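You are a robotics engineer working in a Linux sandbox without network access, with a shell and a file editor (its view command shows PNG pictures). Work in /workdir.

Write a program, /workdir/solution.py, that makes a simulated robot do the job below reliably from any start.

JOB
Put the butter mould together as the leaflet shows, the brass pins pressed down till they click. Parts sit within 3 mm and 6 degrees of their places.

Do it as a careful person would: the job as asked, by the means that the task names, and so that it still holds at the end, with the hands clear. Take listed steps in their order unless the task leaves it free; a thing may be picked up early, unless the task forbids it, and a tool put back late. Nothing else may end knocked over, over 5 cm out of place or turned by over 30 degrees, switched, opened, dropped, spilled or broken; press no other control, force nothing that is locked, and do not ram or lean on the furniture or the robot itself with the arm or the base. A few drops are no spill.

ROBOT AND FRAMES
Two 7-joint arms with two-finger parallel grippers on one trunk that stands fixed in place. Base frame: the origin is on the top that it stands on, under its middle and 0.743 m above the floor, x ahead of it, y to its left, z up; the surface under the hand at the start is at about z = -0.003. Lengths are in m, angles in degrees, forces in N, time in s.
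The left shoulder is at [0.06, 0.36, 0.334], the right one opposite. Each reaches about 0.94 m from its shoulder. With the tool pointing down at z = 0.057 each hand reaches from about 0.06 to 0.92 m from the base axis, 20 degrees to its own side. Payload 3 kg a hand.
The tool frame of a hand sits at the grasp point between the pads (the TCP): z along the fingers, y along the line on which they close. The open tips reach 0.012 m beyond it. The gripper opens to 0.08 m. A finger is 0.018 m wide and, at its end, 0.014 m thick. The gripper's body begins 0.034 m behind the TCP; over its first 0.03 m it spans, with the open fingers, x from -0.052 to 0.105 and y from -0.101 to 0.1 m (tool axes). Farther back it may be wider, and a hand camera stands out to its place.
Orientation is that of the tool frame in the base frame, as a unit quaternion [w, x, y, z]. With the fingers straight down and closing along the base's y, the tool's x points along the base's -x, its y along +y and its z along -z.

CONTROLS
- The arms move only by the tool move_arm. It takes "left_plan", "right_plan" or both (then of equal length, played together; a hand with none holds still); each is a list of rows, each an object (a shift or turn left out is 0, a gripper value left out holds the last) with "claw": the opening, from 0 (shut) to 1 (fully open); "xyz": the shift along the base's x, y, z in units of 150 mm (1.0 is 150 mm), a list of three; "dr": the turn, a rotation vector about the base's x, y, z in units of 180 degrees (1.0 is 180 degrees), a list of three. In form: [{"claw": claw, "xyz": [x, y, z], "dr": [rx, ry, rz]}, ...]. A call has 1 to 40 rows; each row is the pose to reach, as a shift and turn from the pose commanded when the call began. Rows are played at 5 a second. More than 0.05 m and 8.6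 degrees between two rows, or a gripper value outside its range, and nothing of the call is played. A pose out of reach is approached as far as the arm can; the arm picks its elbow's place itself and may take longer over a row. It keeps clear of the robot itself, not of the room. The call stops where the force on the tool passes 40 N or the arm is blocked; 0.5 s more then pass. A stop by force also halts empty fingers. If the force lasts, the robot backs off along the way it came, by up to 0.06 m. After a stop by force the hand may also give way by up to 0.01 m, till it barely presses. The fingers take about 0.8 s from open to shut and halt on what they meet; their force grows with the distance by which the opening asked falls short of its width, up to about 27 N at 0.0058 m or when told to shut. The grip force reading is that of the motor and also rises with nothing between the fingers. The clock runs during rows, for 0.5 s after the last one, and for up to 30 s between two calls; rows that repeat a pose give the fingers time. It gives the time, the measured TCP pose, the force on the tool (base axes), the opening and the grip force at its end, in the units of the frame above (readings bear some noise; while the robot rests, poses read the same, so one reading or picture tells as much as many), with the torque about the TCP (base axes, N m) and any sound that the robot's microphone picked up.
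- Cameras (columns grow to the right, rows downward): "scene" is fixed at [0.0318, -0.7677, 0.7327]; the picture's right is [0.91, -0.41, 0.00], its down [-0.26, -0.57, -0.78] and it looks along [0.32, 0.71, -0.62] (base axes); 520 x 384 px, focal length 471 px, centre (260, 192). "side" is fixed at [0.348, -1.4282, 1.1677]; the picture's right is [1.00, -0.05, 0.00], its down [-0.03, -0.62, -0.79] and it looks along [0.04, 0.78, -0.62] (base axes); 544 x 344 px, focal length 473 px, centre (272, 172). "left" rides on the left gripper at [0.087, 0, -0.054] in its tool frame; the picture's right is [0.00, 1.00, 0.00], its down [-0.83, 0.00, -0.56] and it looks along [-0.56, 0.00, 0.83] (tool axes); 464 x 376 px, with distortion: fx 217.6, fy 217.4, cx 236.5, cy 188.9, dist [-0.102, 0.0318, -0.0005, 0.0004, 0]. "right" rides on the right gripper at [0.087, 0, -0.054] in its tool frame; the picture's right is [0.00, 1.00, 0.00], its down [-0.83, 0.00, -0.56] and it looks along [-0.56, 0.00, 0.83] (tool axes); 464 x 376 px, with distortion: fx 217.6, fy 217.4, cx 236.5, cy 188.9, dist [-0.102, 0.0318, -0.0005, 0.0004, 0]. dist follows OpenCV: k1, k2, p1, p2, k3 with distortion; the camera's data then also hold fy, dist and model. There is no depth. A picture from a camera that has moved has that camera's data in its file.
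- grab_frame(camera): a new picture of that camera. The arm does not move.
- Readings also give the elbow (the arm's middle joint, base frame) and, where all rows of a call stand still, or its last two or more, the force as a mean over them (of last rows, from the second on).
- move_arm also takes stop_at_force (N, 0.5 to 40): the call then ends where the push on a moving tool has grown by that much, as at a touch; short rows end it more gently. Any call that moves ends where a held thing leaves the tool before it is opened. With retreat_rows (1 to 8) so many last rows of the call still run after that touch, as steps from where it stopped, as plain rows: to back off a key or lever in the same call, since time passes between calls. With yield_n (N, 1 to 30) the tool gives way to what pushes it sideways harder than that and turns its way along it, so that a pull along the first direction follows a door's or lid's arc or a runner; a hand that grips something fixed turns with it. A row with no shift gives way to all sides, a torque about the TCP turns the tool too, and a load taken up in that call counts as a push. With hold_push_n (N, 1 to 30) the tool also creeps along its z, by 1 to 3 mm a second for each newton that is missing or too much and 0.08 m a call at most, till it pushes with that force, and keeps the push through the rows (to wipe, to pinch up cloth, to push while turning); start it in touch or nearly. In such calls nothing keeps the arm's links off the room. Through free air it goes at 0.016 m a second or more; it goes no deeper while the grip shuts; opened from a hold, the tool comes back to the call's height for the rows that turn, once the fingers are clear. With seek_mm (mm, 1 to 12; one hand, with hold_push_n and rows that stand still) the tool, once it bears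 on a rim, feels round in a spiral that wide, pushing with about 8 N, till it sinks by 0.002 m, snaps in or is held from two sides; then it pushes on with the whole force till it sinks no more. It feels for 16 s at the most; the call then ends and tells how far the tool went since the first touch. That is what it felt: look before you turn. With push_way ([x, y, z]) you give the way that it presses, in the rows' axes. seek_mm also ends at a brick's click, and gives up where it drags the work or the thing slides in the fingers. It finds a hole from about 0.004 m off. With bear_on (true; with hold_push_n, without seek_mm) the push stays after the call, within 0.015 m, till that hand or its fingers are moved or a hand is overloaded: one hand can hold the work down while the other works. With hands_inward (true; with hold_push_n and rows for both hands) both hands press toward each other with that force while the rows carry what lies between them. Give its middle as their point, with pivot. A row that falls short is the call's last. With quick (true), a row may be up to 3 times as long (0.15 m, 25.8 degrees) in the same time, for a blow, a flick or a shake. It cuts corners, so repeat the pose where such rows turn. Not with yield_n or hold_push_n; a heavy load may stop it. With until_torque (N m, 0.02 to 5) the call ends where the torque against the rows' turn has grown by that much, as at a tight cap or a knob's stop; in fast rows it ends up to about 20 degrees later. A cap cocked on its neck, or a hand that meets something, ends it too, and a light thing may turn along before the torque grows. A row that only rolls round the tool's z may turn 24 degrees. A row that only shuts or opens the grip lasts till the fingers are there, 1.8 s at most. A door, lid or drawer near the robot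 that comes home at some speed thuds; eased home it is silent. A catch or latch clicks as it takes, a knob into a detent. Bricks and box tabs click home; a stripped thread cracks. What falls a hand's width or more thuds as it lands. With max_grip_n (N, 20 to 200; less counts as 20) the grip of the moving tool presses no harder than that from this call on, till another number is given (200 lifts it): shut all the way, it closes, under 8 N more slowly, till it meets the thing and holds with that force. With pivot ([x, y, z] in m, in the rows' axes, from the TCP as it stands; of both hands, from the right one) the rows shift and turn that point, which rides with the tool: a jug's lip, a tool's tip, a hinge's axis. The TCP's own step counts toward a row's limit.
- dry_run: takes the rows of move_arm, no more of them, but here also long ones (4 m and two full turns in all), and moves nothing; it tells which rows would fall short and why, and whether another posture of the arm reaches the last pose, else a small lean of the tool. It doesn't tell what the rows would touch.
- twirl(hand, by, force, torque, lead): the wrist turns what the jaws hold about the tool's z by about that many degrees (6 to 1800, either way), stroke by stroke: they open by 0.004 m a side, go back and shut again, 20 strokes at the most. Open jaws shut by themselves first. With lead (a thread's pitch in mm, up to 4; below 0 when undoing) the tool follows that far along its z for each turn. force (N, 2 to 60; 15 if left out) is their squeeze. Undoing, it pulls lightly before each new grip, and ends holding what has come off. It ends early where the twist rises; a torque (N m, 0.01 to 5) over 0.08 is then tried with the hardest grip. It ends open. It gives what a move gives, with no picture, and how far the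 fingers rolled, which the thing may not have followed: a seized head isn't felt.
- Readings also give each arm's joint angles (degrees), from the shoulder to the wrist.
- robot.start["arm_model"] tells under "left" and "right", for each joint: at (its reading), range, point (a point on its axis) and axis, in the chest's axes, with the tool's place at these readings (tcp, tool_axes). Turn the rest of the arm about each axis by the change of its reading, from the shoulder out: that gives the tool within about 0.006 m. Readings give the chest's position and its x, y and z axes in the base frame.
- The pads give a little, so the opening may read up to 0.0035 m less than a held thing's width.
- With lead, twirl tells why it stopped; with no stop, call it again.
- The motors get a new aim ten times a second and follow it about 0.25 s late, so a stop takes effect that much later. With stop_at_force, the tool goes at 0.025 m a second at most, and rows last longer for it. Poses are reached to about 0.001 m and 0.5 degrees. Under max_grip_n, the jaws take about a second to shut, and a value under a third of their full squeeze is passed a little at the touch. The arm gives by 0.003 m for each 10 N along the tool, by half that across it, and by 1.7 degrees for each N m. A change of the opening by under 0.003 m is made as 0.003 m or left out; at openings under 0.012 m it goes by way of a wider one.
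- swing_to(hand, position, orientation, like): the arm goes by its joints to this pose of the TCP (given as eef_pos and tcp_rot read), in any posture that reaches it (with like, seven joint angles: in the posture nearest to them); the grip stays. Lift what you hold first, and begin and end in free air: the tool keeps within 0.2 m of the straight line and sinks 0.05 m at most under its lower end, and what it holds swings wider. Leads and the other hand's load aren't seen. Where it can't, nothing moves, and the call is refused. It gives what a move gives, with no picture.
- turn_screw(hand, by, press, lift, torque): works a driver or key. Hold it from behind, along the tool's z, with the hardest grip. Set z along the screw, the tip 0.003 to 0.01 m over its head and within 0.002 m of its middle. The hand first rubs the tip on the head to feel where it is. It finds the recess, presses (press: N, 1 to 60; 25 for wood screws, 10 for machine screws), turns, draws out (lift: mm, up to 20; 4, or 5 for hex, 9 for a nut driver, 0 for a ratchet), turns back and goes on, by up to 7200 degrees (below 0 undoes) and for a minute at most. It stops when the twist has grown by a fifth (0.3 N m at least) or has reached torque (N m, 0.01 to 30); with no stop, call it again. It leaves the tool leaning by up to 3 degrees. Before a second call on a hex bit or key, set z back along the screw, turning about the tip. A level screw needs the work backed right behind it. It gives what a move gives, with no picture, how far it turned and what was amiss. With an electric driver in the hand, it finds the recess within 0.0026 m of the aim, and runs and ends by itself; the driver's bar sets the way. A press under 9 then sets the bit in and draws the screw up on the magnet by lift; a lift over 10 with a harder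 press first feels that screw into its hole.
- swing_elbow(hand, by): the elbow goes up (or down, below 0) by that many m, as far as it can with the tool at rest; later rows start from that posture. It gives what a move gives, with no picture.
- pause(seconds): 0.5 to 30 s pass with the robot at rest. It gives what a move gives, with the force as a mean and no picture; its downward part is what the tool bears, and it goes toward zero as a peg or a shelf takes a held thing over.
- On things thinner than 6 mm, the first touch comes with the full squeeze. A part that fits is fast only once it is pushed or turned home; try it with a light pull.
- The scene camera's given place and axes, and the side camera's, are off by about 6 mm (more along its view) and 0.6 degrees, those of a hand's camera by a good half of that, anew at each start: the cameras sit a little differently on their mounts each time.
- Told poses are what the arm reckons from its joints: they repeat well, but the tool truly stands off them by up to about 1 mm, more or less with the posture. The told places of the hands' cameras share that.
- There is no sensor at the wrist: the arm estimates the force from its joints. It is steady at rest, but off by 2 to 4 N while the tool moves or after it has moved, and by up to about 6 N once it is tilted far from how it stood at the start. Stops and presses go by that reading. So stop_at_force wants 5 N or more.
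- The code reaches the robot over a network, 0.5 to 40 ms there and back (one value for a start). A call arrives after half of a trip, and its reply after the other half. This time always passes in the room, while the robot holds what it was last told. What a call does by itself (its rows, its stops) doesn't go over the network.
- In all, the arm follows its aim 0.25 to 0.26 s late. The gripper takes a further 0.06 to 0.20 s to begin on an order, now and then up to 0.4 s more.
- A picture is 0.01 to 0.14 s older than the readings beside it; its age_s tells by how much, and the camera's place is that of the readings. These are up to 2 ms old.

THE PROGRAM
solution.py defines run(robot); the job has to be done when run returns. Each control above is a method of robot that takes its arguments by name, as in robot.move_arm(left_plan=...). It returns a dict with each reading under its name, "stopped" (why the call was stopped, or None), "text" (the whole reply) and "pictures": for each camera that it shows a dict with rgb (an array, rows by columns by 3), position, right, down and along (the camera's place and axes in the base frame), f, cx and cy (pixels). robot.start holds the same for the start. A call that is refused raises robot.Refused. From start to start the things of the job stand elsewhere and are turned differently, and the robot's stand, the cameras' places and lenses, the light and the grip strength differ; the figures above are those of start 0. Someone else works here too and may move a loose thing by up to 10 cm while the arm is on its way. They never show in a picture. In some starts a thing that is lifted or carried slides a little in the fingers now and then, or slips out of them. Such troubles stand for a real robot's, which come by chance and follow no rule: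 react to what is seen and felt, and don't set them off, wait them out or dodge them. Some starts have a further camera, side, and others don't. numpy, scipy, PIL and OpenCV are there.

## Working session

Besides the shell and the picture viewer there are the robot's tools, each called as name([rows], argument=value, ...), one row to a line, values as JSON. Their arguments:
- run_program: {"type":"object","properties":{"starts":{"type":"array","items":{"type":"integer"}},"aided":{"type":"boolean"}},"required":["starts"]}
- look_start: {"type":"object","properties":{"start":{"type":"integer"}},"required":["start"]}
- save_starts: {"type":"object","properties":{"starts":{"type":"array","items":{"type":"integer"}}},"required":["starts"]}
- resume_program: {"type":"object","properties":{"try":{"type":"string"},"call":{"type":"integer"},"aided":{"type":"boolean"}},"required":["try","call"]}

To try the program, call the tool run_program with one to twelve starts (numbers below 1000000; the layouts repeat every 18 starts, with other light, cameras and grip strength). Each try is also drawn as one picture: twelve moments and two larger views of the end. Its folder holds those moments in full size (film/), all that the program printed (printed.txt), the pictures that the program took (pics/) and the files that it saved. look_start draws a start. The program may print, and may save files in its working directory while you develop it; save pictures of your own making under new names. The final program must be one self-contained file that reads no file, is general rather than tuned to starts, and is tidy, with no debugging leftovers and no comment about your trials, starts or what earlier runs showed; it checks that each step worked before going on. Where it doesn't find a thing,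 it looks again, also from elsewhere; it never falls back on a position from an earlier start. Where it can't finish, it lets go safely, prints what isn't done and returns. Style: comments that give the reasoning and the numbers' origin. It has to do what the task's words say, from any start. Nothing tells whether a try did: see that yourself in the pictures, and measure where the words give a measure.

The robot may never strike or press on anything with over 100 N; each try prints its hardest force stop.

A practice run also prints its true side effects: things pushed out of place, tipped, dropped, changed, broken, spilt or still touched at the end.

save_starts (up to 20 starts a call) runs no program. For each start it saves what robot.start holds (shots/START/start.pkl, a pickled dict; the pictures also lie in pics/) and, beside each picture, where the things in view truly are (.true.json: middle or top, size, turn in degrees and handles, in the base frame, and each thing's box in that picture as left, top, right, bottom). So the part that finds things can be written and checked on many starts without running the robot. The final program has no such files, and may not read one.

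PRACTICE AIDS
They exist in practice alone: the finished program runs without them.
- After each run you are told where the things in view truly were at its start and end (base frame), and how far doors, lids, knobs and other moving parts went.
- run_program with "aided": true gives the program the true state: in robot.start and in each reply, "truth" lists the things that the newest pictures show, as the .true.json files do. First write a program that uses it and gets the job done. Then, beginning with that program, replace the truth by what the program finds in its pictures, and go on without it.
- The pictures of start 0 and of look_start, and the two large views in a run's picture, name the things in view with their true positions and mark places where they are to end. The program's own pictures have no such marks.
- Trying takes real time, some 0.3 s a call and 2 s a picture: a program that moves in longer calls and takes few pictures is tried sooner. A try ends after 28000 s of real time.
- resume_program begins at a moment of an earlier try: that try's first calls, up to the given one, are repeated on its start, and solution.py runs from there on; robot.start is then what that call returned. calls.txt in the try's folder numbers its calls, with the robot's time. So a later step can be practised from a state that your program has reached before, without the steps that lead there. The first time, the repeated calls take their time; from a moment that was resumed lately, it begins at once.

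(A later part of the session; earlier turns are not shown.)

```bash
cd /workdir && cat -n src/e_job.py | sed -n 300,545p; cat src/z_rec.py; cat dev/lib.py; cat n.sh; ls runs dev
```

```text
   300	    def plan_shift(self, support, slot, shape):
   301	        """A drag of a drainer or the mould, by a part that sits in it, that makes room for a hand at the slot.
   302	
   303	        It stays within 4 cm and 24 degrees of where it was found: the job allows 5 cm and 30.
   304	        """
   305	        table, members = self.scene.table, self.scene.group(support)
   306	        shifts = [np.zeros(3)] + [turn("z", a)[:3, 0] * r for a in range(0, 360, 20) for r in (0.02, 0.04)]
   307	        spots = np.array([pose(shift) @ support.home @ turn("z", a) for shift in shifts for a in range(-24, 25, 12)])
   308	        others = joined([thing.boxes for thing in self.scene.things if thing not in members] + [self.feet])
   309	        gaps = clearance(moved(table.T @ np.r_[spots, [support.local]], support.shape.boxes), others)
   310	        spots = spots[gaps[:-1] >= min(6 * MM, gaps[-1])]
   311	        tools, widths, costs = grasps(shape)
   312	        upright = tools[(costs == 0) & (widths < widths.min() + MM) & (tools[:, 2, 2] < -0.9)]
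   313	        hands = [moved(table.T @ spots @ slot @ tool, hand_boxes(0.03)) for tool in upright]
   314	        room = np.max([clearance(hand, joined([others, moved(table.T, ROOM)]), 0.2) for hand in hands], 0)
   315	        for spot in spots[np.argsort(-room)[:12]]:
   316	            options, before = [], (support.rest, support.offset)
   317	            for part, arm in itertools.product([t for t in members if t.shape in (BLOCK, SIDE, END, PIN)], self.arms):
   318	                tools, widths, costs = grasps(part.shape)
   319	                take, starts = self.reach(arm, part, part.T, tools, widths)
   320	                support.put(table, spot, LYING)
   321	                put, ends = self.reach(arm, part, part.T, tools, widths)
   322	                support.rest, support.offset = before
   323	                total = costs + take + put + 20 * part.shape.is_round  # a pin cannot steer
   324	                total[abs(starts - ends).max(1) > 1] = np.inf  # no change of posture under way
   325	                k = total.argmin()
   326	                options.append(Carry(total[k], arm, part, tools[k], widths[k], starts[k], None, spot, None))
   327	            if any(np.isfinite(option.cost) for option in options) and differs(spot, support.local, 0.01, 6):
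   328	                return min(options, key=lambda option: option.cost)
   329	        raise Setback(f"there is no room for a hand at the {support.shape.name}")
   330	
   331	    # -- handling -----------------------------------------------------------
   332	
   333	    def check_grip(self, arm):
   334	        """Notice that the load has left the fingers: no part is thinner than 7 mm."""
   335	        part = self.load(arm)
   336	        if part and arm.opening < 0.005:
   337	            part.hand_to(self.scene.table, LYING)
   338	            part.rest[2, 3] = 0
   339	            self.doubtful.append(part)
   340	            raise Setback(f"the {part.shape.name} slipped out of the fingers")
   341	
   342	    def grip(self, carry):
   343	        arm, part, scene = carry.arm, carry.part, self.scene
   344	        ground, planned = part if part.parent is scene.table else part.parent, part.T
   345	        self.travel(arm, carry.start)
   346	        opening = min(carry.width + SPARE, 0.08)
   347	        arm.set_opening(opening)
   348	        for height in (0.05, 0.03):  # at 0.03 the fingertips are still over the part
   349	            view = self.observe(arm, ground)
   350	            if part is not ground:
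   351	                scene.adjust([view], [ground, part], (4, 3, 2))
   352	            note('aim', part, *scene.match([part], [view]))  #DEV
   353	            target = part.T @ carry.grasp
   354	            if (differs(planned, part.T, 0.012, 8)
   355	                    or clearance(moved(target[None], hand_boxes(opening)), self.obstacles(arm, 0)) < -4 * MM):
   356	                raise Setback(f"things near the {part.shape.name} have been moved")
   357	            arm.rehearse(target)
   358	            arm.move(raised(target, height), 0.015)
   359	        arm.move(target, 0.005, stop_at_force=TOUCH)
   360	        if differs(arm.T, target, 3 * MM, 3):
   361	            raise arm.failure(target, f"met something on the way to the {part.shape.name}")
   362	        arm.set_opening(0)
   363	        if abs(arm.opening - carry.width) > 0.0045:  # the pads give by up to 3.5 mm
   364	            arm.set_opening(opening)
   365	            raise arm.failure(target, f"missed the {part.shape.name}")
   366	
   367	    def ungrip(self, arm):
   368	        arm.set_opening(arm.opening + SPARE)
   369	        arm.move(raised(arm.T, 0.06), 0.01)
   370	
   371	    def drag(self, carry):
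   372	        """Slide what the part sits in over the table to the spot."""
   373	        arm, support, table = carry.arm, carry.part.parent, self.scene.table
   374	        self.grip(carry)
   375	        hold = inv(support.T) @ arm.T
   376	        target = table.T @ carry.spot @ hold
   377	        arm.move(raised(target, (arm.T - target)[2, 3]), 0.002, stop_at_force=2 * TOUCH)
   378	        support.put(table, inv(table.T) @ arm.T @ inv(hold), LYING)
   379	        self.ungrip(arm)
   380	        self.observe(arm, support)
   381	
   382	    def take(self, carry):
   383	        arm, part = carry.arm, carry.part
   384	        self.grip(carry)
   385	        part.put(arm, inv(carry.grasp), HELD_ROUND if part.shape.is_round else HELD)
   386	        arm.move(raised(arm.T, 0.03), 0.005)  # gently out of its slot
   387	        arm.move(raised(arm.T, HOVER - 0.03), 0.015)
   388	        self.check_grip(arm)
   389	
   390	    def put(self, carry):
   391	        """Lower the load into its spot till it touches. If that is too early, lift, look and aim again."""
   392	        arm, part, support, spot = carry.arm, carry.part, carry.support, carry.spot
   393	        planned = support.T
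   394	        self.travel(arm, carry.end)
   395	
   396	        def over(height):
   397	            return raised(support.T @ spot @ inv(part.local), height)
   398	
   399	        heights = np.arange(0.006, HOVER, 0.002)
   400	        rising = moved(np.array([raised(support.T @ spot, h) for h in heights]), part.shape.boxes)
   401	        entry = heights[np.argmax(clearance(rising, self.obstacles(arm, 0)) > 5 * MM)]
   402	        for attempt in range(5):
   403	            self.observe(arm, support)
   404	            if differs(planned, support.T, 0.012, 5):
   405	                raise Setback("the mould has been moved")
   406	            arm.rehearse(over(0))
   407	            arm.move(over(entry), 0.015)
   408	            if attempt == 0:
   409	                continue  # the deciding picture is the one from just above the spot
   410	            if differs(arm.T, over(entry), 0.3 * MM, 0.15):
   411	                arm.move(over(entry))
   412	            arm.clicked = False
   413	            arm.move(over(-2.5 * MM), 0.003, stop_at_force=TOUCH)
   414	            self.check_grip(arm)
   415	            short = (arm.T - over(0))[2, 3]
   416	            note('short', short * 1000, part)  #DEV
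   417	            if short < (CATCH if part.shape is PIN and support is self.base else 0) + 2 * MM:
   418	                part.put(support, spot, SLOTTED if support is self.base else LYING)
   419	                return self.ungrip(arm)
   420	            arm.move(raised(arm.T, entry - short), 0.01)
   421	        raise arm.failure(over(0), f"did not get the {part.shape.name} into its place")
   422	
   423	    def press(self, arm, pin):
   424	        """Press the pin down with the shut fingertips, harder step by step, till it clicks."""
   425	        tip = np.r_[np.clip(-0.05 * arm.T[2, 0], -0.008, 0.008), 0, 0.012]  # their lowest point
   426	        head = apply(pin.T, (0, 0, PIN.corners[:, 2].max()))
   427	        home = pose(head, arm.T[:3, :3]) @ pose(-tip)
   428	        arm.set_opening(0)
   429	        arm.move(raised(home, CATCH + 0.008), 0.01)
   430	        unloaded = arm.force
   431	        arm.move(raised(home, -2 * MM), 0.002, stop_at_force=TOUCH)
   432	        for _ in range(14):
   433	            if arm.clicked or norm(arm.force - unloaded) > PRESS:
   434	                break
   435	            arm.move(raised(arm.T, -1.5 * MM), MM)
   436	        proud = (arm.T - home)[2, 3]
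   437	        note('press', arm.clicked, proud * 1000)  #DEV
   438	        arm.move(raised(arm.T, 0.05), 0.01)
   439	        arm.set_opening(0.05)
   440	        if not arm.clicked and proud > CATCH / 2:
   441	            raise arm.failure(home, "did not make the pin click")
   442	
   443	    def sits(self, part, views):
   444	        """Measure a part on the mould. The job allows 3 mm and 6 degrees."""
   445	        self.scene.adjust(views, [self.base, part])
   446	        match = self.scene.match([part], views)[0]
   447	        note('seat', part, match)  #DEV
   448	        return match > SEEN and not differs(part.local, part.rest, 2.5 * MM, 4)
   449	
   450	    def rise(self):
   451	        """Bring the hands straight up out of the work."""
   452	        for arm in self.arms:
   453	            missing = self.scene.table.T[2, 3] + 0.2 - arm.T[2, 3]
   454	            if missing > 0.01:
   455	                arm.move(raised(arm.T, min(missing, HOVER)), 0.02)
   456	
   457	    def advance(self, shape, seats):
   458	        """Make one carry or shift towards seating a part of this kind."""
   459	        while self.doubtful:
   460	            self.seek(self.doubtful[0])
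   461	            self.doubtful.pop(0)
   462	        parts = [t for t in self.scene.things if t.shape is shape and t not in self.seated]
   463	        begun = [part for part in parts if part.parent in self.arms or part.parent is self.base]
   464	        taken = [t.rest[:3, 3] for t in self.seated if t.shape is shape]
   465	        carry = self.plan(begun or parts, [s for s in seats if all(norm(s[:3, 3] - p) > 0.01 for p in taken)])
   466	        arm, part = carry.arm, carry.part
   467	        note('plan', arm.hand, part, carry.cost, to_vector(inv(DOWN) @ carry.grasp), 'DRAG' if not carry.support else 'seat' if carry.support is self.base else 'TABLE', carry.spot[:3, 3])  #DEV
   468	        if not carry.support:
   469	            return self.drag(carry)
   470	        if not self.load(arm):
   471	            self.take(carry)
   472	        self.put(carry)
   473	        if carry.support is self.base:
   474	            if shape is PIN:
   475	                self.press(arm, part)
   476	            views = [self.observe(arm, self.base)]
   477	            if not (self.sits(part, views) or self.sits(part, self.look_at(part.middle, 0.22, [arm], 12) or views)):
   478	                raise Setback(f"the {shape.name} does not sit in its place")
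   479	            self.seated.append(part)
   480	
   481	    def fit(self, shape, seats):
   482	        """Seat all parts of this kind, looking and planning anew after each setback. Did that work?"""
   483	        for _ in range(10 * len(seats)):
   484	            try:
   485	                self.advance(shape, seats)
   486	            except (Setback, self.robot.Refused) as setback:
   487	                print(f"Setback: {setback}.")
   488	                note('SETBACK', str(setback))  #DEV
   489	                for arm in self.arms:
   490	                    with suppress(Setback):
   491	                        self.check_grip(arm)
   492	            self.rise()
   493	            if sum(part.shape is shape for part in self.seated) == len(seats):
   494	                return True
   495	        return False
   496	
   497	    def let_go(self, arm):
   498	        """Set a load down on a free spot, or else on whatever is under it."""
   499	        with suppress(Setback, self.robot.Refused):
   500	            self.put(self.plan([self.load(arm)], []))
   501	        if self.load(arm):
   502	            arm.move(raised(arm.T, -arm.T[2, 3]), 0.005, stop_at_force=TOUCH)
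   503	            self.load(arm).hand_to(self.scene.table, LYING)
   504	            self.ungrip(arm)
   505	        self.rise()
   506	
   507	    def finish(self):
   508	        """Empty the hands, look the mould over from two sides, and take the hands away from it."""
   509	        for arm in self.arms:
   510	            if self.load(arm):
   511	                self.let_go(arm)
   512	            arm.set_opening(0.08)
   513	        top = self.base.middle + (0, 0, 0.06)
   514	        views = [view for heading in (-60, 60) for view in self.look_at(top, 0.25, self.arms, 12, heading)]
   515	        for part in self.seated:
   516	            if views and self.scene.match([part], views)[1] > 30 and not self.sits(part, views):
   517	                print(f"Not confirmed by the last look: the seat of a {part.shape.name}.")
   518	        for arm in self.arms:
   519	            with suppress(Setback):
   520	                if not arm.parked:
   521	                    self.park(arm, self.base.boxes)
   522	
   523	
   524	def run(robot):
   525	    job = Job(robot)
   526	    for attempt in range(4):
   527	        try:
   528	            job.survey(attempt)
   529	            break
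   530	        except (Setback, robot.Refused) as setback:
   531	            print(f"Setback: {setback}.")
   532	    else:
   533	        print("Not done: nothing was put together, since not all things were found.")
   534	        return
   535	    if SURVEY_ONLY: return  #DEV
   536	    steps = list(STEPS)
   537	    while steps and job.fit(*steps[0]):
   538	        steps.pop(0)
   539	    job.finish()
   540	    print("Not done: " + ", ".join(shape.name for shape, _ in steps) if steps else "The butter mould is put together.")


# ======== development recorder (not part of the final file) ========
import pickle as _pk, time as _tm, traceback as _tb
LOG = []; TXT = []; STATE = {}; JOB = []
_NAMES = {'butter mould base':BASE,'carved print block':BLOCK,'grooved side':SIDE,'end piece':END,'wooden yoke':YOKE,'brass pin':PIN,'butter presser':PRESSER,'long drainer':LONG_DRAINER,'short drainer':SHORT_DRAINER,'leaflet':LEAFLET}
_U = np.array([1e3] * 3 + [57.3] * 3)
def _fmt(x):
    if isinstance(x, Thing):
        tr = next((o['truth'] for n, k, o in LOG[::-1] if 'truth' in o and any(_NAMES.get(t['name']) is x.shape for t in o['truth'])), [])
        c = apply(x.T, (x.shape.corners.min(0) + x.shape.corners.max(0)) / 2); yaw = np.degrees(np.arctan2(x.T[1, 0], x.T[0, 0]))
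        per = 360 / len(equal_turns(x.shape))
        e = [np.r_[(c - t['centre']) * 1e3, (yaw - t['yaw'] - 90 * (x.shape is LEAFLET) + per / 2) % per - per / 2, t['tilt']] for t in tr if _NAMES.get(t['name']) is x.shape]
        return '<%s off%s%s>' % (x.shape.name.split()[0], _fmt((x.offset * _U).round(1)), ' err' + _fmt(min(e, key=lambda v: norm(v[:3])).round(1)) if e else '')
    if isinstance(x, Frame): return _fmt((x.offset * _U).round(2))
    if isinstance(x, (np.ndarray, list, tuple)): return '[' + ' '.join('%g' % round(float(v), 3) for v in np.ravel(x)) + ']'
    if isinstance(x, (float, np.floating)): return '%.2f' % x
    return str(x)
def _snap():
    if not JOB: return
    j = JOB[0]; sc = j.scene; key = lambda p: 'table' if p is sc.table else p.hand if isinstance(p, Arm) else sc.things.index(p)
    i = max([i for i, l in enumerate(LOG) if l[0] == 'grab_frame'], default=0)
    STATE[i] = dict(things=[(t.shape.name, key(t.parent), t.rest.copy(), t.offset.copy(), t.freedom, t in j.seated) for t in sc.things], table=(sc.table.rest, sc.table.offset), mounts={a.hand: a.mount.offset for a in j.arms})
def note(*a): TXT.append('%d> ' % (len(LOG) - 1) + ' '.join(_fmt(x) for x in a))
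_run = run; _init = Job.__init__
def _i(s, r): _init(s, r); JOB.append(s)
Job.__init__ = _i
class _Rec:
    def __init__(s, r): s.r = r; s.start = r.start; s.Refused = r.Refused; LOG.append(('start', {}, r.start))
    def __getattr__(s, n):
        def f(**k):
            if n != 'pause' and LOG[-1][0] == 'grab_frame': _snap()
            try: o = getattr(s.r, n)(**k)
            except s.Refused as e:
                LOG.append((n, k, {'refused': str(e)})); note('REFUSED', n, e); raise
            LOG.append((n, k, o))
            h = k.get('hand') or k.get('camera') or ('left' if 'left_plan' in k else 'right')
            x = [l for l in o['text'].split('\n') if l and not l.startswith(('time', 'left_', 'right_', 'chest', 'left joints', 'right joints'))] if n != 'grab_frame' else []
            if h + '_eef_pos' in o and (n != 'pause' or len(x) > 1):
                off = ''
                if 'like' in k and abs(np.array(k['like']) - o[h + '_joint angles']).max() > 8: off = 'OFF ' + _fmt(np.round(k['like']))
                TXT.append('  #%d ' % (len(LOG) - 1) + ' '.join(_fmt(v) for v in (n[:4], h[0], o['time'], np.array(o[h + '_eef_pos']) * 1e3, np.round(o[h + '_joint angles']), o[h + '_wrist_force'], o[h + '_gripper_width'] * 1e3, o['stopped'] or '', ' | '.join(x), off)))
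            return o
        return f
def run(robot):
    t0 = _tm.time()
    try: _run(_Rec(robot))
    finally:
        _snap(); print('cpu', round(_tm.process_time()), 'calls', len(LOG), 'pics', sum(l[0] == 'grab_frame' for l in LOG))
        _pk.dump(LOG, open('log.pkl', 'wb')); _pk.dump(STATE, open('state.pkl', 'wb')); open('notes.txt', 'w').write('\n'.join(TXT) + '\n')
import pickle,time,sys,functools,os
exec(''.join(open('/workdir/src/'+f).read() for f in('a_geom.py','b_shapes.py','c_vision.py','d_arm.py','e_job.py') if os.path.exists('/workdir/src/'+f)))
np.set_printoptions(suppress=True,linewidth=220)
NAMES={'butter mould base':BASE,'carved print block':BLOCK,'grooved side':SIDE,'end piece':END,'wooden yoke':YOKE,'brass pin':PIN,'butter presser':PRESSER,'long drainer':LONG_DRAINER,'short drainer':SHORT_DRAINER,'leaflet':LEAFLET}
TR=pickle.load(open('/workdir/dev/truth18.pkl','rb'))
U=np.array([1e3]*3+[57.3]*3)
if 'STAND' not in globals():STAND = joined([boxes_around([cuboid(110,110,(0,60)),cuboid((-110,70),56,(60,115))],.005),capsule(np.array([0,0,.11]),(-.12,0,.9),.03)])
def tposes(th): return [(NAMES[t['name']],pose([*t['centre'][:2],t['foot_top_z'][0]])@turn('z',t['yaw']+90*(t['name']=='leaflet'))) for t in th]
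def terr(th,tp):
    e=[to_vector(inv(T@E)@th.T)*U for k,T in tp if k is th.shape for E in ([pose(),turn('z',180)] if k is SIDE else equal_turns(k))]
    return min(e,key=lambda v:norm(v)).round(1) if e else None
def load(run):
    L=pickle.load(open(f'/workdir/runs/{run}/log.pkl','rb'));rd=dict(L[0][2]);arms={h:Arm(None,h,rd) for h in('left','right')};V={}
    for i,(n,k,o) in enumerate(L):
        if n=='grab_frame':
            V[i]=View(o['pictures'][k['camera']],arms[k['camera']].mount,joined([STAND]+[a.boxes for a in arms.values()]));V[i].tool=arms[k['camera']].T
        else: rd.update(o)
    return L,arms,V
def overlay(v,sc,k=2,things=None):
    im=cv2.resize(v.image[:,:,::-1].clip(0,255).astype(np.uint8),None,fx=k,fy=k,interpolation=cv2.INTER_CUBIC)
    for t in things or sc.things:
        e=v.edges(t,sc.things,3)
        for u,r,w in zip(v.project(e.points)[0],e.misses,e.weights):
            cv2.circle(im,tuple(np.round(((u+.5)*k-.5)*16).astype(int)),12,(0,255,0) if abs(r)<1 and w>.2 else(0,0,255),-1,cv2.LINE_AA,4)
    return im
def sheet(ims,c,name='a'):
    ims=list(ims)+[ims[0]*0]*(-len(ims)%c)
    cv2.imwrite(f'/workdir/dev/{name}.png',np.vstack([np.hstack(ims[i:i+c]) for i in range(0,len(ims),c)]))
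note=lambda *a:None
BYNAME={s.name:s for s in NAMES.values()}
class Fake:
    def __init__(s,st):s.start=st;s.Refused=KeyError
@functools.cache
def logs(run): return pickle.load(open(f'/workdir/runs/{run}/log.pkl','rb')),pickle.load(open(f'/workdir/runs/{run}/state.pkl','rb'))
def mkview(run,j,i):
    L,S=logs(run);rd=dict(L[0][2])
    for n,k,o in L[:i]:rd.update(o)
    h=L[i][1]['camera']
    return View(L[i][2]['pictures'][h],getattr(j,h).mount,joined([STAND]+[Arm(None,a,rd).boxes for a in('left','right')]))
def restore(run,i):
    """job as it stood after working on picture i; that view; its arm"""
    L,S=logs(run);rd=dict(L[0][2])
    for n,k,o in L[:i]:rd.update(o)
    j=Job(Fake(rd));st=S[i];sc=j.scene;sc.table.rest,sc.table.offset=st['table'];j.room=ROOM
    for a in j.arms:a.mount.offset=st['mounts'][a.hand]
    sc.things=[Thing(BYNAME[t[0]],None,t[2],t[4]) for t in st['things']]
    for th,t in zip(sc.things,st['things']):
        th.parent=sc.table if t[1]=='table' else getattr(j,t[1]) if isinstance(t[1],str) else sc.things[t[1]];th.offset=t[3]
        if t[5]:j.seated.append(th)
        if th.shape is BASE:j.base=th
    return j,mkview(run,j,i),getattr(j,L[i][1]['camera'])
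def err(x,run,i):
    L,S=logs(run);tr=L[i][2].get('truth',[])
    c=apply(x.T,(x.shape.corners.min(0)+x.shape.corners.max(0))/2);yaw=np.degrees(np.arctan2(x.T[1,0],x.T[0,0]));per=360/len(equal_turns(x.shape))
    e=[np.r_[(c-t['centre'])*1e3,(yaw-t['yaw']-90*(x.shape is LEAFLET)+per/2)%per-per/2,np.degrees(np.arccos(min(1,x.T[2,2])))-t['tilt']] for t in tr if NAMES.get(t['name']) is x.shape]
    return min(e,key=lambda v:norm(v[:3])).round(1) if e else np.full(5,np.nan)
def truths(run,calls,names=('side','end','yoke','pin','block','presser')):
    """true poses of the parts on the base, in its frame"""
    L,S=logs(run)
    for i in calls:
        tr=L[i][2].get('truth',[]);b=[t for t in tr if 'base' in t['name']]
        if not b:continue
        B=inv(pose([*b[0]['centre'][:2],b[0]['foot_top_z'][0]])@turn('z',b[0]['yaw']));out=[]
        for t in tr:
            p=apply(B,t['centre'])*1e3
            if any(n in t['name'] for n in names) and abs(p[0])<110 and abs(p[1])<60:out.append('%s(%.0f %.0f %.0f y%.0f t%.0f)'%(t['name'].split()[-1][:3],*p,(t['yaw']-b[0]['yaw']+90)%180-90,t['tilt']))
        print(i,*out)
def pics(run,a=0,b=9999): return [i for i,l in enumerate(logs(run)[0]) if l[0]=='grab_frame' and a<=i<=b]
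#!/bin/bash
# n.sh run from to : notes between two calls
awk -v a=$2 -v b=$3 '{n=$1; gsub(/[#>]/,"",n); if(n+0>=a && n+0<=b) print}' /workdir/runs/$1/notes.txt | sed -E 's/stopped in row ([0-9]+) \([a-z]+ hand\): the force on the tool changed.*/TOUCH/' | cut -c1-${4:-200}
dev:
a.png
all_scene.png
b.png
e1.py
e2.py
e3.py
e4.py
e5.py
e6.py
e7.py
ed.py
feas.py
feas2.py
g2.py
g3.py
g4.py
g5.py
guard.py
guardE.pkl
kin0.py
lay.py
lay.txt
layouts.png
lib.py
lib0.py
ov
plot.py
s0.txt
s1.txt
shapefit.py
shapefit2.py
sheet.py
show.py
sim.py
t1.py
t2.py
t3.py
t4.py
t5.py
truth18.pkl
vis0.py

runs:
002_start1
003_start0
004_start0
005_start0
007_start0
008_start0
009_start1
009_start25
009_start3
009_start6
010_start0
011_start1
011_start2
011_start3
011_start4
011_start6
011_start8
012_start0
013_start1
013_start11
013_start12
013_start16
013_start17
013_start25
013_start6
013_start8
```

View /workdir/start0/pics/000_scene.png

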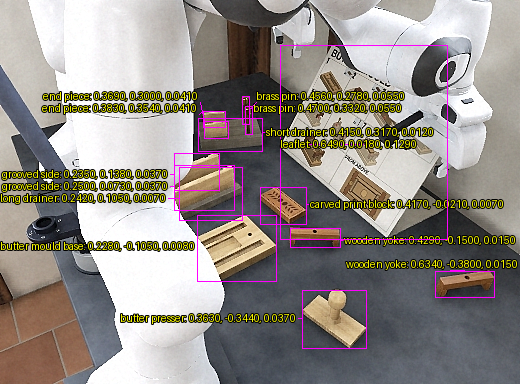

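```bash
cd /workdir && ls runs/013_start11 runs/013_start11/film | head -40; grep -E "held|short|seat |aim|plan|SETBACK" runs/013_start11/notes.txt | cut -c1-170
```

```text
runs/013_start11:
calls.txt
film
film.png
log.pkl
notes.txt
pics
printed.txt
solution.py
state.pkl

runs/013_start11/film:
00_0s.png
01_26s.png
02_55s.png
03_84s.png
04_108s.png
05_141s.png
06_186s.png
07_230s.png
08_286s.png
09_358s.png
10_481s.png
11_584s.png
46> discover <short off[1.4 5.2 -0.2 0 0 0.8] err[0.1 0.7 1.5 0.3 0]> 0.86 [0.64 0.86 0 0.12 0 0.27 0.08 0]
46> calibrated [0 0 -7.57 -0 -0 0] [-2.63 1.93 -1.19 0.01 0.15 0.23] [0.43 1.86 -1.16 0.1 -0.4 -0.28] <base off[-0.9 -0 -0.2 0.1 -0 -1.5] err[0.7 0 -0.8 -0 0]> <long off[
46> plan left <print off[5.6 0.1 0.2 0 0 -3.3] err[0.5 -0.2 -0.6 0.2 0]> 1.81 [-0 0 -0.022 0.383 0 3.118] seat [0 0 0.017]
52> aim <print off[5.4 0.3 0 0 0 -3.4] err[0.2 -0.1 -0.8 0.1 0]> 0.95 145
56> aim <print off[5.1 0.7 0 0 0 -3.3] err[-0.1 0.3 -0.8 0.2 0]> 0.94 186
66> held <print off[0.3 -0 -0.1 -0 -0.1 0.1] err[-0.6 0.7 -0.7 -0.3 0]> 0.69 0.69
70> held <print off[0.1 -0.1 0.3 -0.1 0 -0] err[-0.8 0.3 -0.7 0.2 0]> 0.76 0.75
74> short 0.46 <print off[0.1 -0.1 0.3 -0.1 0 -0] err[-0.1 0.6 -0.4 -0.1 0]>
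78> seat <print off[-0 -0.3 -0.2 0.1 -0.1 0.2] err[-0 -0.2 -0.7 0.1 0]> 0.87
79> plan left <grooved off[0.1 -0 -0.1 0.1 0 -0.1] err[0.5 0.5 -0.9 0.1 0]> 0.00 [-0 0 -0.052 0 0 3.142] seat [0 -0.033 0.014]
83> aim <grooved off[-0.2 -0.4 0.3 -0.4 0.1 -0] err[-0 0.4 -0.8 0 0]> 0.92 136
87> aim <grooved off[-1.2 0.1 0.1 0 1.1 -0.1] err[-0.1 1.3 -1.1 0 0]> 0.89 179
98> held <grooved off[0.1 0 -0.3 -0 0.1 -0.1] err[-0 0.5 -1.4 0.1 0]> 0.64 0.64
102> held <grooved off[0 0 -0.2 0.1 -0 -0.1] err[-0.2 0.4 -2 -0.3 0]> 0.60 0.60
106> short -1.02 <grooved off[0 0 -0.2 0.1 -0 -0.1] err[0.1 0.3 -1.8 -0.3 0]>
110> seat <grooved off[0.2 -0.4 -0.2 0 0.3 0] err[-0.1 0.3 -1.4 -0.1 0]> 0.67
111> plan left <grooved off[0.2 -0.3 0 -0.2 -0.1 0.1] err[0.1 0.1 -1.1 0.1 0]> 0.04 [-0 0 -0.052 0 0 0] seat [0 0.033 0.014]
115> aim <grooved off[0.2 0.3 -0.1 0.3 -0.2 0.1] err[0.7 0.5 -1.1 -0.1 0]> 0.96 143
119> aim <grooved off[0.3 0.1 0.4 0.3 -0.2 -0] err[0.7 0.5 -0.5 -0.2 0]> 0.96 186
128> held <grooved off[0.5 -0 0.8 0 0.7 -0] err[0 0.3 -1.4 0.3 1]> 0.74 0.73
132> held <grooved off[0.5 -0 0.9 -0 0.7 -0.1] err[0.3 0.1 -1.7 0.4 1]> 0.84 0.83
136> short -0.82 <grooved off[0.5 -0 0.9 -0 0.7 -0.1] err[-0.1 0.5 -1.5 -0.1 0]>
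140> seat <grooved off[-0.3 0.1 -0.2 0.5 0.5 0] err[-0.6 -0.4 -1.1 -0.2 0]> 0.77
141> plan left <grooved off[0.2 -0.4 -0.2 0 0.3 0] err[0.2 -0.3 -1.2 -0.1 0]> 0.01 [-0 0 -0.052 0 0 0] DRAG [-0.032 -0.015 -0.009]
146> aim <grooved off[0.9 -0.3 -0.1 -0.2 -0.3 0.1] err[1 -0.3 -0.8 0 0]> 0.84 143
150> aim <grooved off[0.8 -0.6 0.2 -0.2 -0.3 -0] err[0.7 -0.1 -0.5 -0.1 0]> 0.82 185
160> plan left <end off[0.1 -0.1 -0.2 0.1 0.1 -0.2] err[0.4 0 -1 0 0]> 1.64 [-0 0 -0.046 0.192 0.192 -1.562] seat [-0.06 0 0.022]
164> track <short off[1.1 4.9 -0.2 0 -0 0.6] err[-0.2 0.4 -0.8 0.1 0]> 0.87 250
164> aim <end off[-0 0.2 -0.3 -0.1 0.1 -0.2] err[0.8 -0.2 -1.1 -0 0]> 0.75 51
168> track <short off[1.2 4.9 -0.2 -0.1 -0 0.6] err[-0.1 0.5 -0.8 0.1 0]> 0.87 305
168> aim <end off[0 0.3 -0 -0.1 0 -0] err[1 -0.1 -0.8 0.1 0]> 0.89 72
178> held <end off[1 0 0.7 -0 0.1 -0] err[0.4 -0.3 -1.4 -0.1 0]> 0.68 0.68
182> held <end off[2.9 -0.1 -0.3 0 1.1 -0.1] err[-0.1 1.1 -0.2 0.4 0]> 0.79 0.79
186> short 2.00 <end off[2.9 -0.1 -0.3 0 1.1 -0.1] err[-0.3 1.9 -0.1 -0.2 1]>
190> seat <end off[-0.2 -0.4 0.4 0.2 -0.2 0.2] err[-0 0.8 -0.4 -0.2 0]> 0.88
191> plan right <end off[0.2 -0.1 0.3 0.1 0.1 0.1] err[0.2 -0.4 -0.6 0.2 0]> 1.99 [-0 0 -0.046 0.192 0.192 -1.562] seat [0.06 0 0.022]
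198> track <short off[1.2 4.5 -0.1 -0 0 0.5] err[-0 0 -0.7 -0 0]> 0.86 217
198> aim <end off[0 -0.1 -0.3 0.1 0 -0.1] err[0.4 -0.7 -1 -0.1 0]> 0.84 50
202> track <short off[1.4 4.3 -0.2 -0 0 0.6] err[0.2 -0.1 -0.8 0.1 0]> 0.85 290
202> aim <end off[0 0.1 -0.1 -0.1 -0.2 -0.1] err[0.8 -0.9 -0.9 0 0]> 0.83 71
211> held <end off[0.6 -0.2 -0.3 -0 0.2 -0.1] err[0.3 0.8 -1.5 0.5 0]> 0.68 0.68
215> held <end off[0.4 -0.1 -0.5 -0 -0.5 -0.1] err[-0.2 -0 -0.8 0 1]> 0.75 0.75
219> short 0.43 <end off[0.4 -0.1 -0.5 -0 -0.5 -0.1] err[0.2 0.4 -0.6 -0.2 0]>
223> seat <end off[0.3 0.8 1.5 -0.5 0.2 -0.3] err[-0.1 1.2 0.7 -0.7 0]> 0.82
224> plan right <yoke off[11 -8.2 -0 -0 -0 26] err[0.5 0.4 -0.6 0.5 0]> 2.28 [-0 0 -0.04 0 0 1.571] seat [0.078 0 0.058]
228> aim <yoke off[10 -9.2 -0 0 -0 25.8] err[-0.3 -0.8 -0.6 0.3 0]> 0.95 100
232> aim <yoke off[10.1 -9.2 -0.1 0 -0 25.9] err[-0.3 -0.8 -0.6 0.4 0]> 0.96 137
241> held <yoke off[-0.2 -0.3 0.7 -0.1 -0.5 0.1] err[-0.2 1.1 -1.2 0.3 1]> 0.87 0.86
245> held <yoke off[-0.5 -0.2 1.2 0 -0.6 0] err[0.1 1.1 -0.8 -0.1 0]> 0.90 0.90
249> short -0.39 <yoke off[-0.5 -0.2 1.2 0 -0.6 0] err[-0 1.1 -1.4 0.4 0]>
253> seat <yoke off[0 0.3 -0.1 -0.2 0.1 -0.3] err[-0.1 0.8 -0.8 0.3 0]> 0.88
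254> plan right <yoke off[-0.3 -4.4 0 -0 0 2.4] err[0.1 -0.7 -0.6 -0.1 0]> 3.60 [-0 -0.053 -0.028 -0.681 0.681 1.461] seat [-0.078 0 0.058]
258> aim <yoke off[0.1 -3.7 0.1 -0 -0 2.5] err[0.4 -0 -0.5 -0 0]> 0.91 90
262> aim <yoke off[-0.1 -3.5 -0.1 -0 -0 2.5] err[0.2 0.2 -0.7 -0 0]> 0.92 128
271> held <yoke off[-0.6 -0.3 -0.5 0.3 -0.3 -0.7] err[0.1 -0.6 -1.1 -0 0]> 0.90 0.90
275> held <yoke off[-0.9 -0.3 -0.1 0.2 0.2 -0.6] err[-0.6 0 -1.8 -0.1 1]> 0.94 0.94
279> short -0.41 <yoke off[-0.9 -0.3 -0.1 0.2 0.2 -0.6] err[-0.6 -0.2 -1.1 -0.5 0]>
283> seat <yoke off[0.3 -0.2 0 0.5 0.2 0.3] err[0.4 0.3 -0.7 -0.2 0]> 0.93
284> plan left <brass off[-0 -0 -0.1 -0.1 -0.2 0] err[0.8 -0.1 -1.1 0.1 0]> 0.03 [-0 0 -0.1 -0 0 -2.618] seat [-0.078 0 0.008]
290> track <short off[1.6 4.9 -0.5 0.1 -0 0.7] err[0.4 0.5 -1 0.2 0]> 0.85 258
290> aim <brass off[0.1 0.2 -0 0.1 0 -0.1] err[1 0.3 -1.2 0.2 0]> 0.73 35
294> track <short off[1.6 5 -0.2 -0 -0 0.8] err[0.3 0.6 -0.8 0.3 0]> 0.88 325
294> aim <brass off[0.3 0.4 0.1 0.3 -0.2 -0] err[1 0.5 -1 0.2 0]> 0.72 57
304> held <brass off[0.7 0.2 -0.1 -0.2 -0.3 -1] err[-0.2 0.7 -0.1 0.5 1]> 0.62 0.60
308> held <brass off[1.3 0.4 -0.3 -0.1 -0.1 -1] err[0.3 0.9 -0.1 0.7 0]> 0.64 0.61
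312> short 4.82 <brass off[1.3 0.4 -0.3 -0.1 -0.1 -1] err[0.1 -0.3 0.1 0.8 0]>
327> seat <brass off[0.1 -0.4 -0.3 0.3 -0.1 0] err[-0 0.6 -0.8 0.6 0]> 0.61
328> plan right <brass off[-0.1 0 -0.2 0.1 -0.2 -0] err[0.5 0.7 -1.3 0.2 0]> 0.85 [-0 0 -0.102 0.319 0.086 -2.601] seat [0.078 0 0.008]
335> track <short off[1.6 4.7 -0.1 0 0 0.6] err[0.3 0.3 -0.7 0.1 0]> 0.86 160
335> aim <brass off[-0.2 0 -0.2 -0.1 0 -0] err[0.6 0.1 -1.1 0.2 0]> 0.58 28
339> track <short off[1.7 4.8 -0.5 -0 -0.1 0.7] err[0.4 0.4 -1.1 0.2 0]> 0.86 219
339> aim <brass off[-0 0.1 -0.4 0.1 -0.1 0] err[0.7 0.3 -1.6 0.2 0]> 0.68 46
348> held <brass off[1.2 0.3 -3.7 0.2 -0.8 -0.7] err[-0.2 0 1.7 1.2 1]> 0.46 0.40
352> held <brass off[3 0.2 -0.6 0.1 1.5 -0.7] err[-1 -0.5 0 0.7 1]> 0.49 0.44
356> short 86.31 <brass off[3 0.2 -0.6 0.1 1.5 -0.7] err[-0.9 -0.6 -0.7 0.7 2]>
359> held <brass off[-0 0.1 -1.2 -0.1 -0.3 -0.1] err[0.6 -0.3 0 0.1 2]> 0.50 0.46
363> short 7.66 <brass off[-0 0.1 -1.2 -0.1 -0.3 -0.1] err[0.4 0.2 -0.3 0.4 0]>
380> seat <brass off[0.1 0 -0.2 -0.3 -0.1 0] err[0.9 -0.4 -0.4 0.7 1]> 0.63
381> plan right <presser off[0.9 3.5 0.4 -0 -0 -31.9] err[-0.2 0.5 -0.2 -0.4 0]> 2.27 [-0 0 -0.071 0.123 0.46 -0.514] seat [0 0 0.038]
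385> aim <presser off[0.7 3.6 0.2 0 -0 -31.9] err[-0.4 0.5 -0.4 -0.4 0]> 0.78 111
389> aim <presser off[0.6 3.6 0 0.1 -0.1 -31.9] err[-0.5 0.5 -0.5 -0.4 0]> 0.88 141
398> held <presser off[0.5 -0.1 0.4 -0.1 0.1 -0.2] err[0.3 -0.4 -1.8 -0.1 0]> 0.75 0.74
402> held <presser off[0.1 -0.3 0.1 0.1 0.3 -0.1] err[-0.1 0.1 -1.3 -0.1 0]> 0.71 0.70
406> short -0.99 <presser off[0.1 -0.3 0.1 0.1 0.3 -0.1] err[0.1 -0.5 -0.9 0.5 0]>
410> seat <presser off[-1.5 -1.5 0.7 -1.4 0.5 0] err[-1.4 -1.2 0.6 0.6 0]> 0.73
421> seat <grooved off[-0.4 -0.1 -0.7 0 -0.3 0.2] err[0.6 -0.3 -0.6 -0.1 0]> 0.85
421> seat <grooved off[-0.7 -0.1 -2.2 0 -0.2 -0.1] err[0.5 0.3 -2.2 -0.4 0]> 0.86
421> seat <end off[0.3 -1 -0.2 0.7 0.3 -0.2] err[1.3 -1.6 -0 -0.5 0]> 0.80
421> seat <end off[-1.1 -0.7 -0.1 0.6 -1 0.2] err[-1.4 -0.6 -0.1 -0.2 0]> 0.68
421> seat <yoke off[1.1 -0.1 -0.3 -0.3 -0 0.2] err[0.2 0.1 -0.8 -0.1 0]> 0.89
421> seat <yoke off[-0.2 -0.4 -0.7 0.3 -0.1 0.1] err[0.6 0.2 -1.1 -0.2 0]> 0.87
421> seat <brass off[-0.2 -0.2 -0.6 -0.1 -0.3 0] err[0.4 0.7 -1.3 0.7 0]> 0.57
421> seat <brass off[0.2 0.4 -0.4 -0.3 0.2 -0] err[0.9 -0.1 -1.5 0.7 1]> 0.67
421> seat <presser off[0 1.3 -0.6 0.5 -0.4 -0.1] err[0 -0.1 -1.3 0.5 0]> 0.81
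```

```bash
cd /workdir && rm -rf src_v2 && cp -r src src_v2 && cat dev/ed.py && cat dev/sim.py && grep -h REFUSED runs/013_start16/notes.txt runs/013_start25/notes.txt | cut -c1-400 | sort | uniq | head -4
```

```text
class Ed:
    def __init__(s,f): s.f='/workdir/src/'+f; s.s=open(s.f).read()
    def __enter__(s): return s
    def __exit__(s,e,*a):
        if e is None: open(s.f,'w').write(s.s)
    def r(s,a,b):
        assert s.s.count(a)==1,(s.s.count(a),a); s.s=s.s.replace(a,b)
    def span(s,a,b,new):
        assert s.s.count(a)==1,(s.s.count(a),a); i=s.s.index(a);j=s.s.index(b,i) if b else len(s.s); s.s=s.s[:i]+new+s.s[j:]
from lib import *
import lib,copy
ST=pickle.load(open('/workdir/shots/0/start.pkl','rb'));ST.pop('pictures')
class Kin(Fake):
    def swing_to(s,hand,position,orientation,like):
        s.n+=1;return {hand+'_eef_pos':position,hand+'_tcp_rot':orientation,hand+'_joint angles':like,'stopped':None}
def layout(i,k):
    tp=tposes(TR[i]);lf=lambda tp:[T for s,T in tp if s is LEAFLET][0];D=lf(tposes(TR[k]))@inv(lf(tp));tp=[(s,D@T) for s,T in tp]
    if sum(s is YOKE for s,T in tp)<2 or not any(s is BLOCK for s,T in tp):print('missing',i)
    if not any(s is LONG_DRAINER for s,T in tp):
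        a,b=[T for s,T in tp if s is SIDE];tp.append((LONG_DRAINER,pose((a+b)[:3,3]/2-(0,0,.008),a[:3,:3])@turn('z',90)))
    if not any(s is SHORT_DRAINER for s,T in tp):
        a=np.mean([T[:3,3] for s,T in tp if s is END],0);b=np.mean([T[:3,3] for s,T in tp if s is PIN],0);c=a+(b-a)*4/9;c[2]=a[2]-.016
        tp.append((SHORT_DRAINER,pose(c)@turn('z',np.degrees(np.arctan2(*(b-a)[1::-1]))-90)))
    r=Kin(ST);r.n=0;j=Job(r);sc=j.scene;sc.table.rest=lf(tp)@pose((-.305,.005,0));j.room=ROOM
    sc.table.rest[2,3]=[T for s,T in tp if s is BASE][0][2,3]
    for s,T in tp:
        if s in(SIDE,END,PIN):continue
        t=Thing(s,sc.table,inv(sc.table.T)@T,LYING);sc.things+=[t]+[Thing(p,t,sl,SLOTTED) for p,sl in RACKS.get(s,())]
        t.home=t.local
        if s is BASE:j.base=t
    feet=joined([some(STAND,0,1)]+[grown(a.chain.foot,.005) for a in j.arms])
    if i!=k and min(clearance(moved(t.T[None],t.shape.boxes),feet)[0] for t in sc.things)<0:return None
    for a in j.arms:a.swing(a.chain.best(np.array([a.out(-20*np.sign(a.chain.shoulder[1]),.4,.45)@DOWN]))[0][0],hand_boxes(0),STAND)
    return j
def play_through(j):
    line=''
    for shape,seats in STEPS:
        seats=list(seats);line+=' '+shape.name.split()[-1][:2]+':';n=0
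        while seats:
            parts=[t for t in j.scene.things if t.shape is shape and t not in j.seated];n+=1
            if not parts:break
            try:
                if n>6:raise Setback
                c=j.plan(parts,seats)
            except Setback as e:
                tools,w,_=grasps(shape);ok=lambda T,p:''.join(a.hand[0] for a in j.arms if np.isfinite(j.reach(a,p,T,tools,w)[0].min()))
                line+='XXX(%s>%s) '%([ok(p.T,p) for p in parts],[ok(j.base.T@s,parts[0]) for s in seats]);parts[0].put(j.base,seats.pop(0),SLOTTED);j.seated.append(parts[0]);continue
            if not c.support:
                sup=c.part.parent;d=to_vector(inv(sup.local)@c.spot)*U;sup.put(j.scene.table,c.spot,LYING)
                line+='[%s %s%.0f %s %.0f/%.0f]'%(sup.shape.name[:2],c.arm.hand[0],c.cost,c.part.shape.name[:2],norm(d[:2]),d[5]);continue
            line+='%s%.0f'%(c.arm.hand[0],c.cost)
            try:j.travel(c.arm,c.start)
            except Setback as e:line+='!T'+str(e)[-8:]
            c.part.put(c.arm,inv(c.grasp),HELD);c.arm.readings[c.arm.hand+'_gripper_width']=c.width
            try:j.travel(c.arm,c.end)
            except Setback as e:line+='!P'+str(e)[-8:]
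            c.part.put(c.support,c.spot,SLOTTED)
            if c.support is j.base:j.seated.append(c.part);seats=[s for s in seats if norm((s-c.spot)[:3,3])>.01];line+=' '
            else:line+='>'
    return line
if __name__=='__main__':
    keys=list(TR);par=int(sys.argv[1])
    pairs=[(i,i) for i in keys] if len(sys.argv)<3 else [tuple(np.random.default_rng(n).choice(keys,2,replace=False)) for n in range(int(sys.argv[2]))]
    for i,k in pairs[par::2]:
        j=layout(i,k);t0=time.time()
        if j:print('%2d/%2d'%(i,k),play_through(j),'sw',j.robot.n,'%.0fs'%(time.time()-t0),flush=True)
110> REFUSED swing_to it found no way there; nothing moved
121> REFUSED swing_to it found no way there; nothing moved
122> REFUSED swing_to it found no way there; nothing moved
124> REFUSED swing_to it found no way there; nothing moved
```

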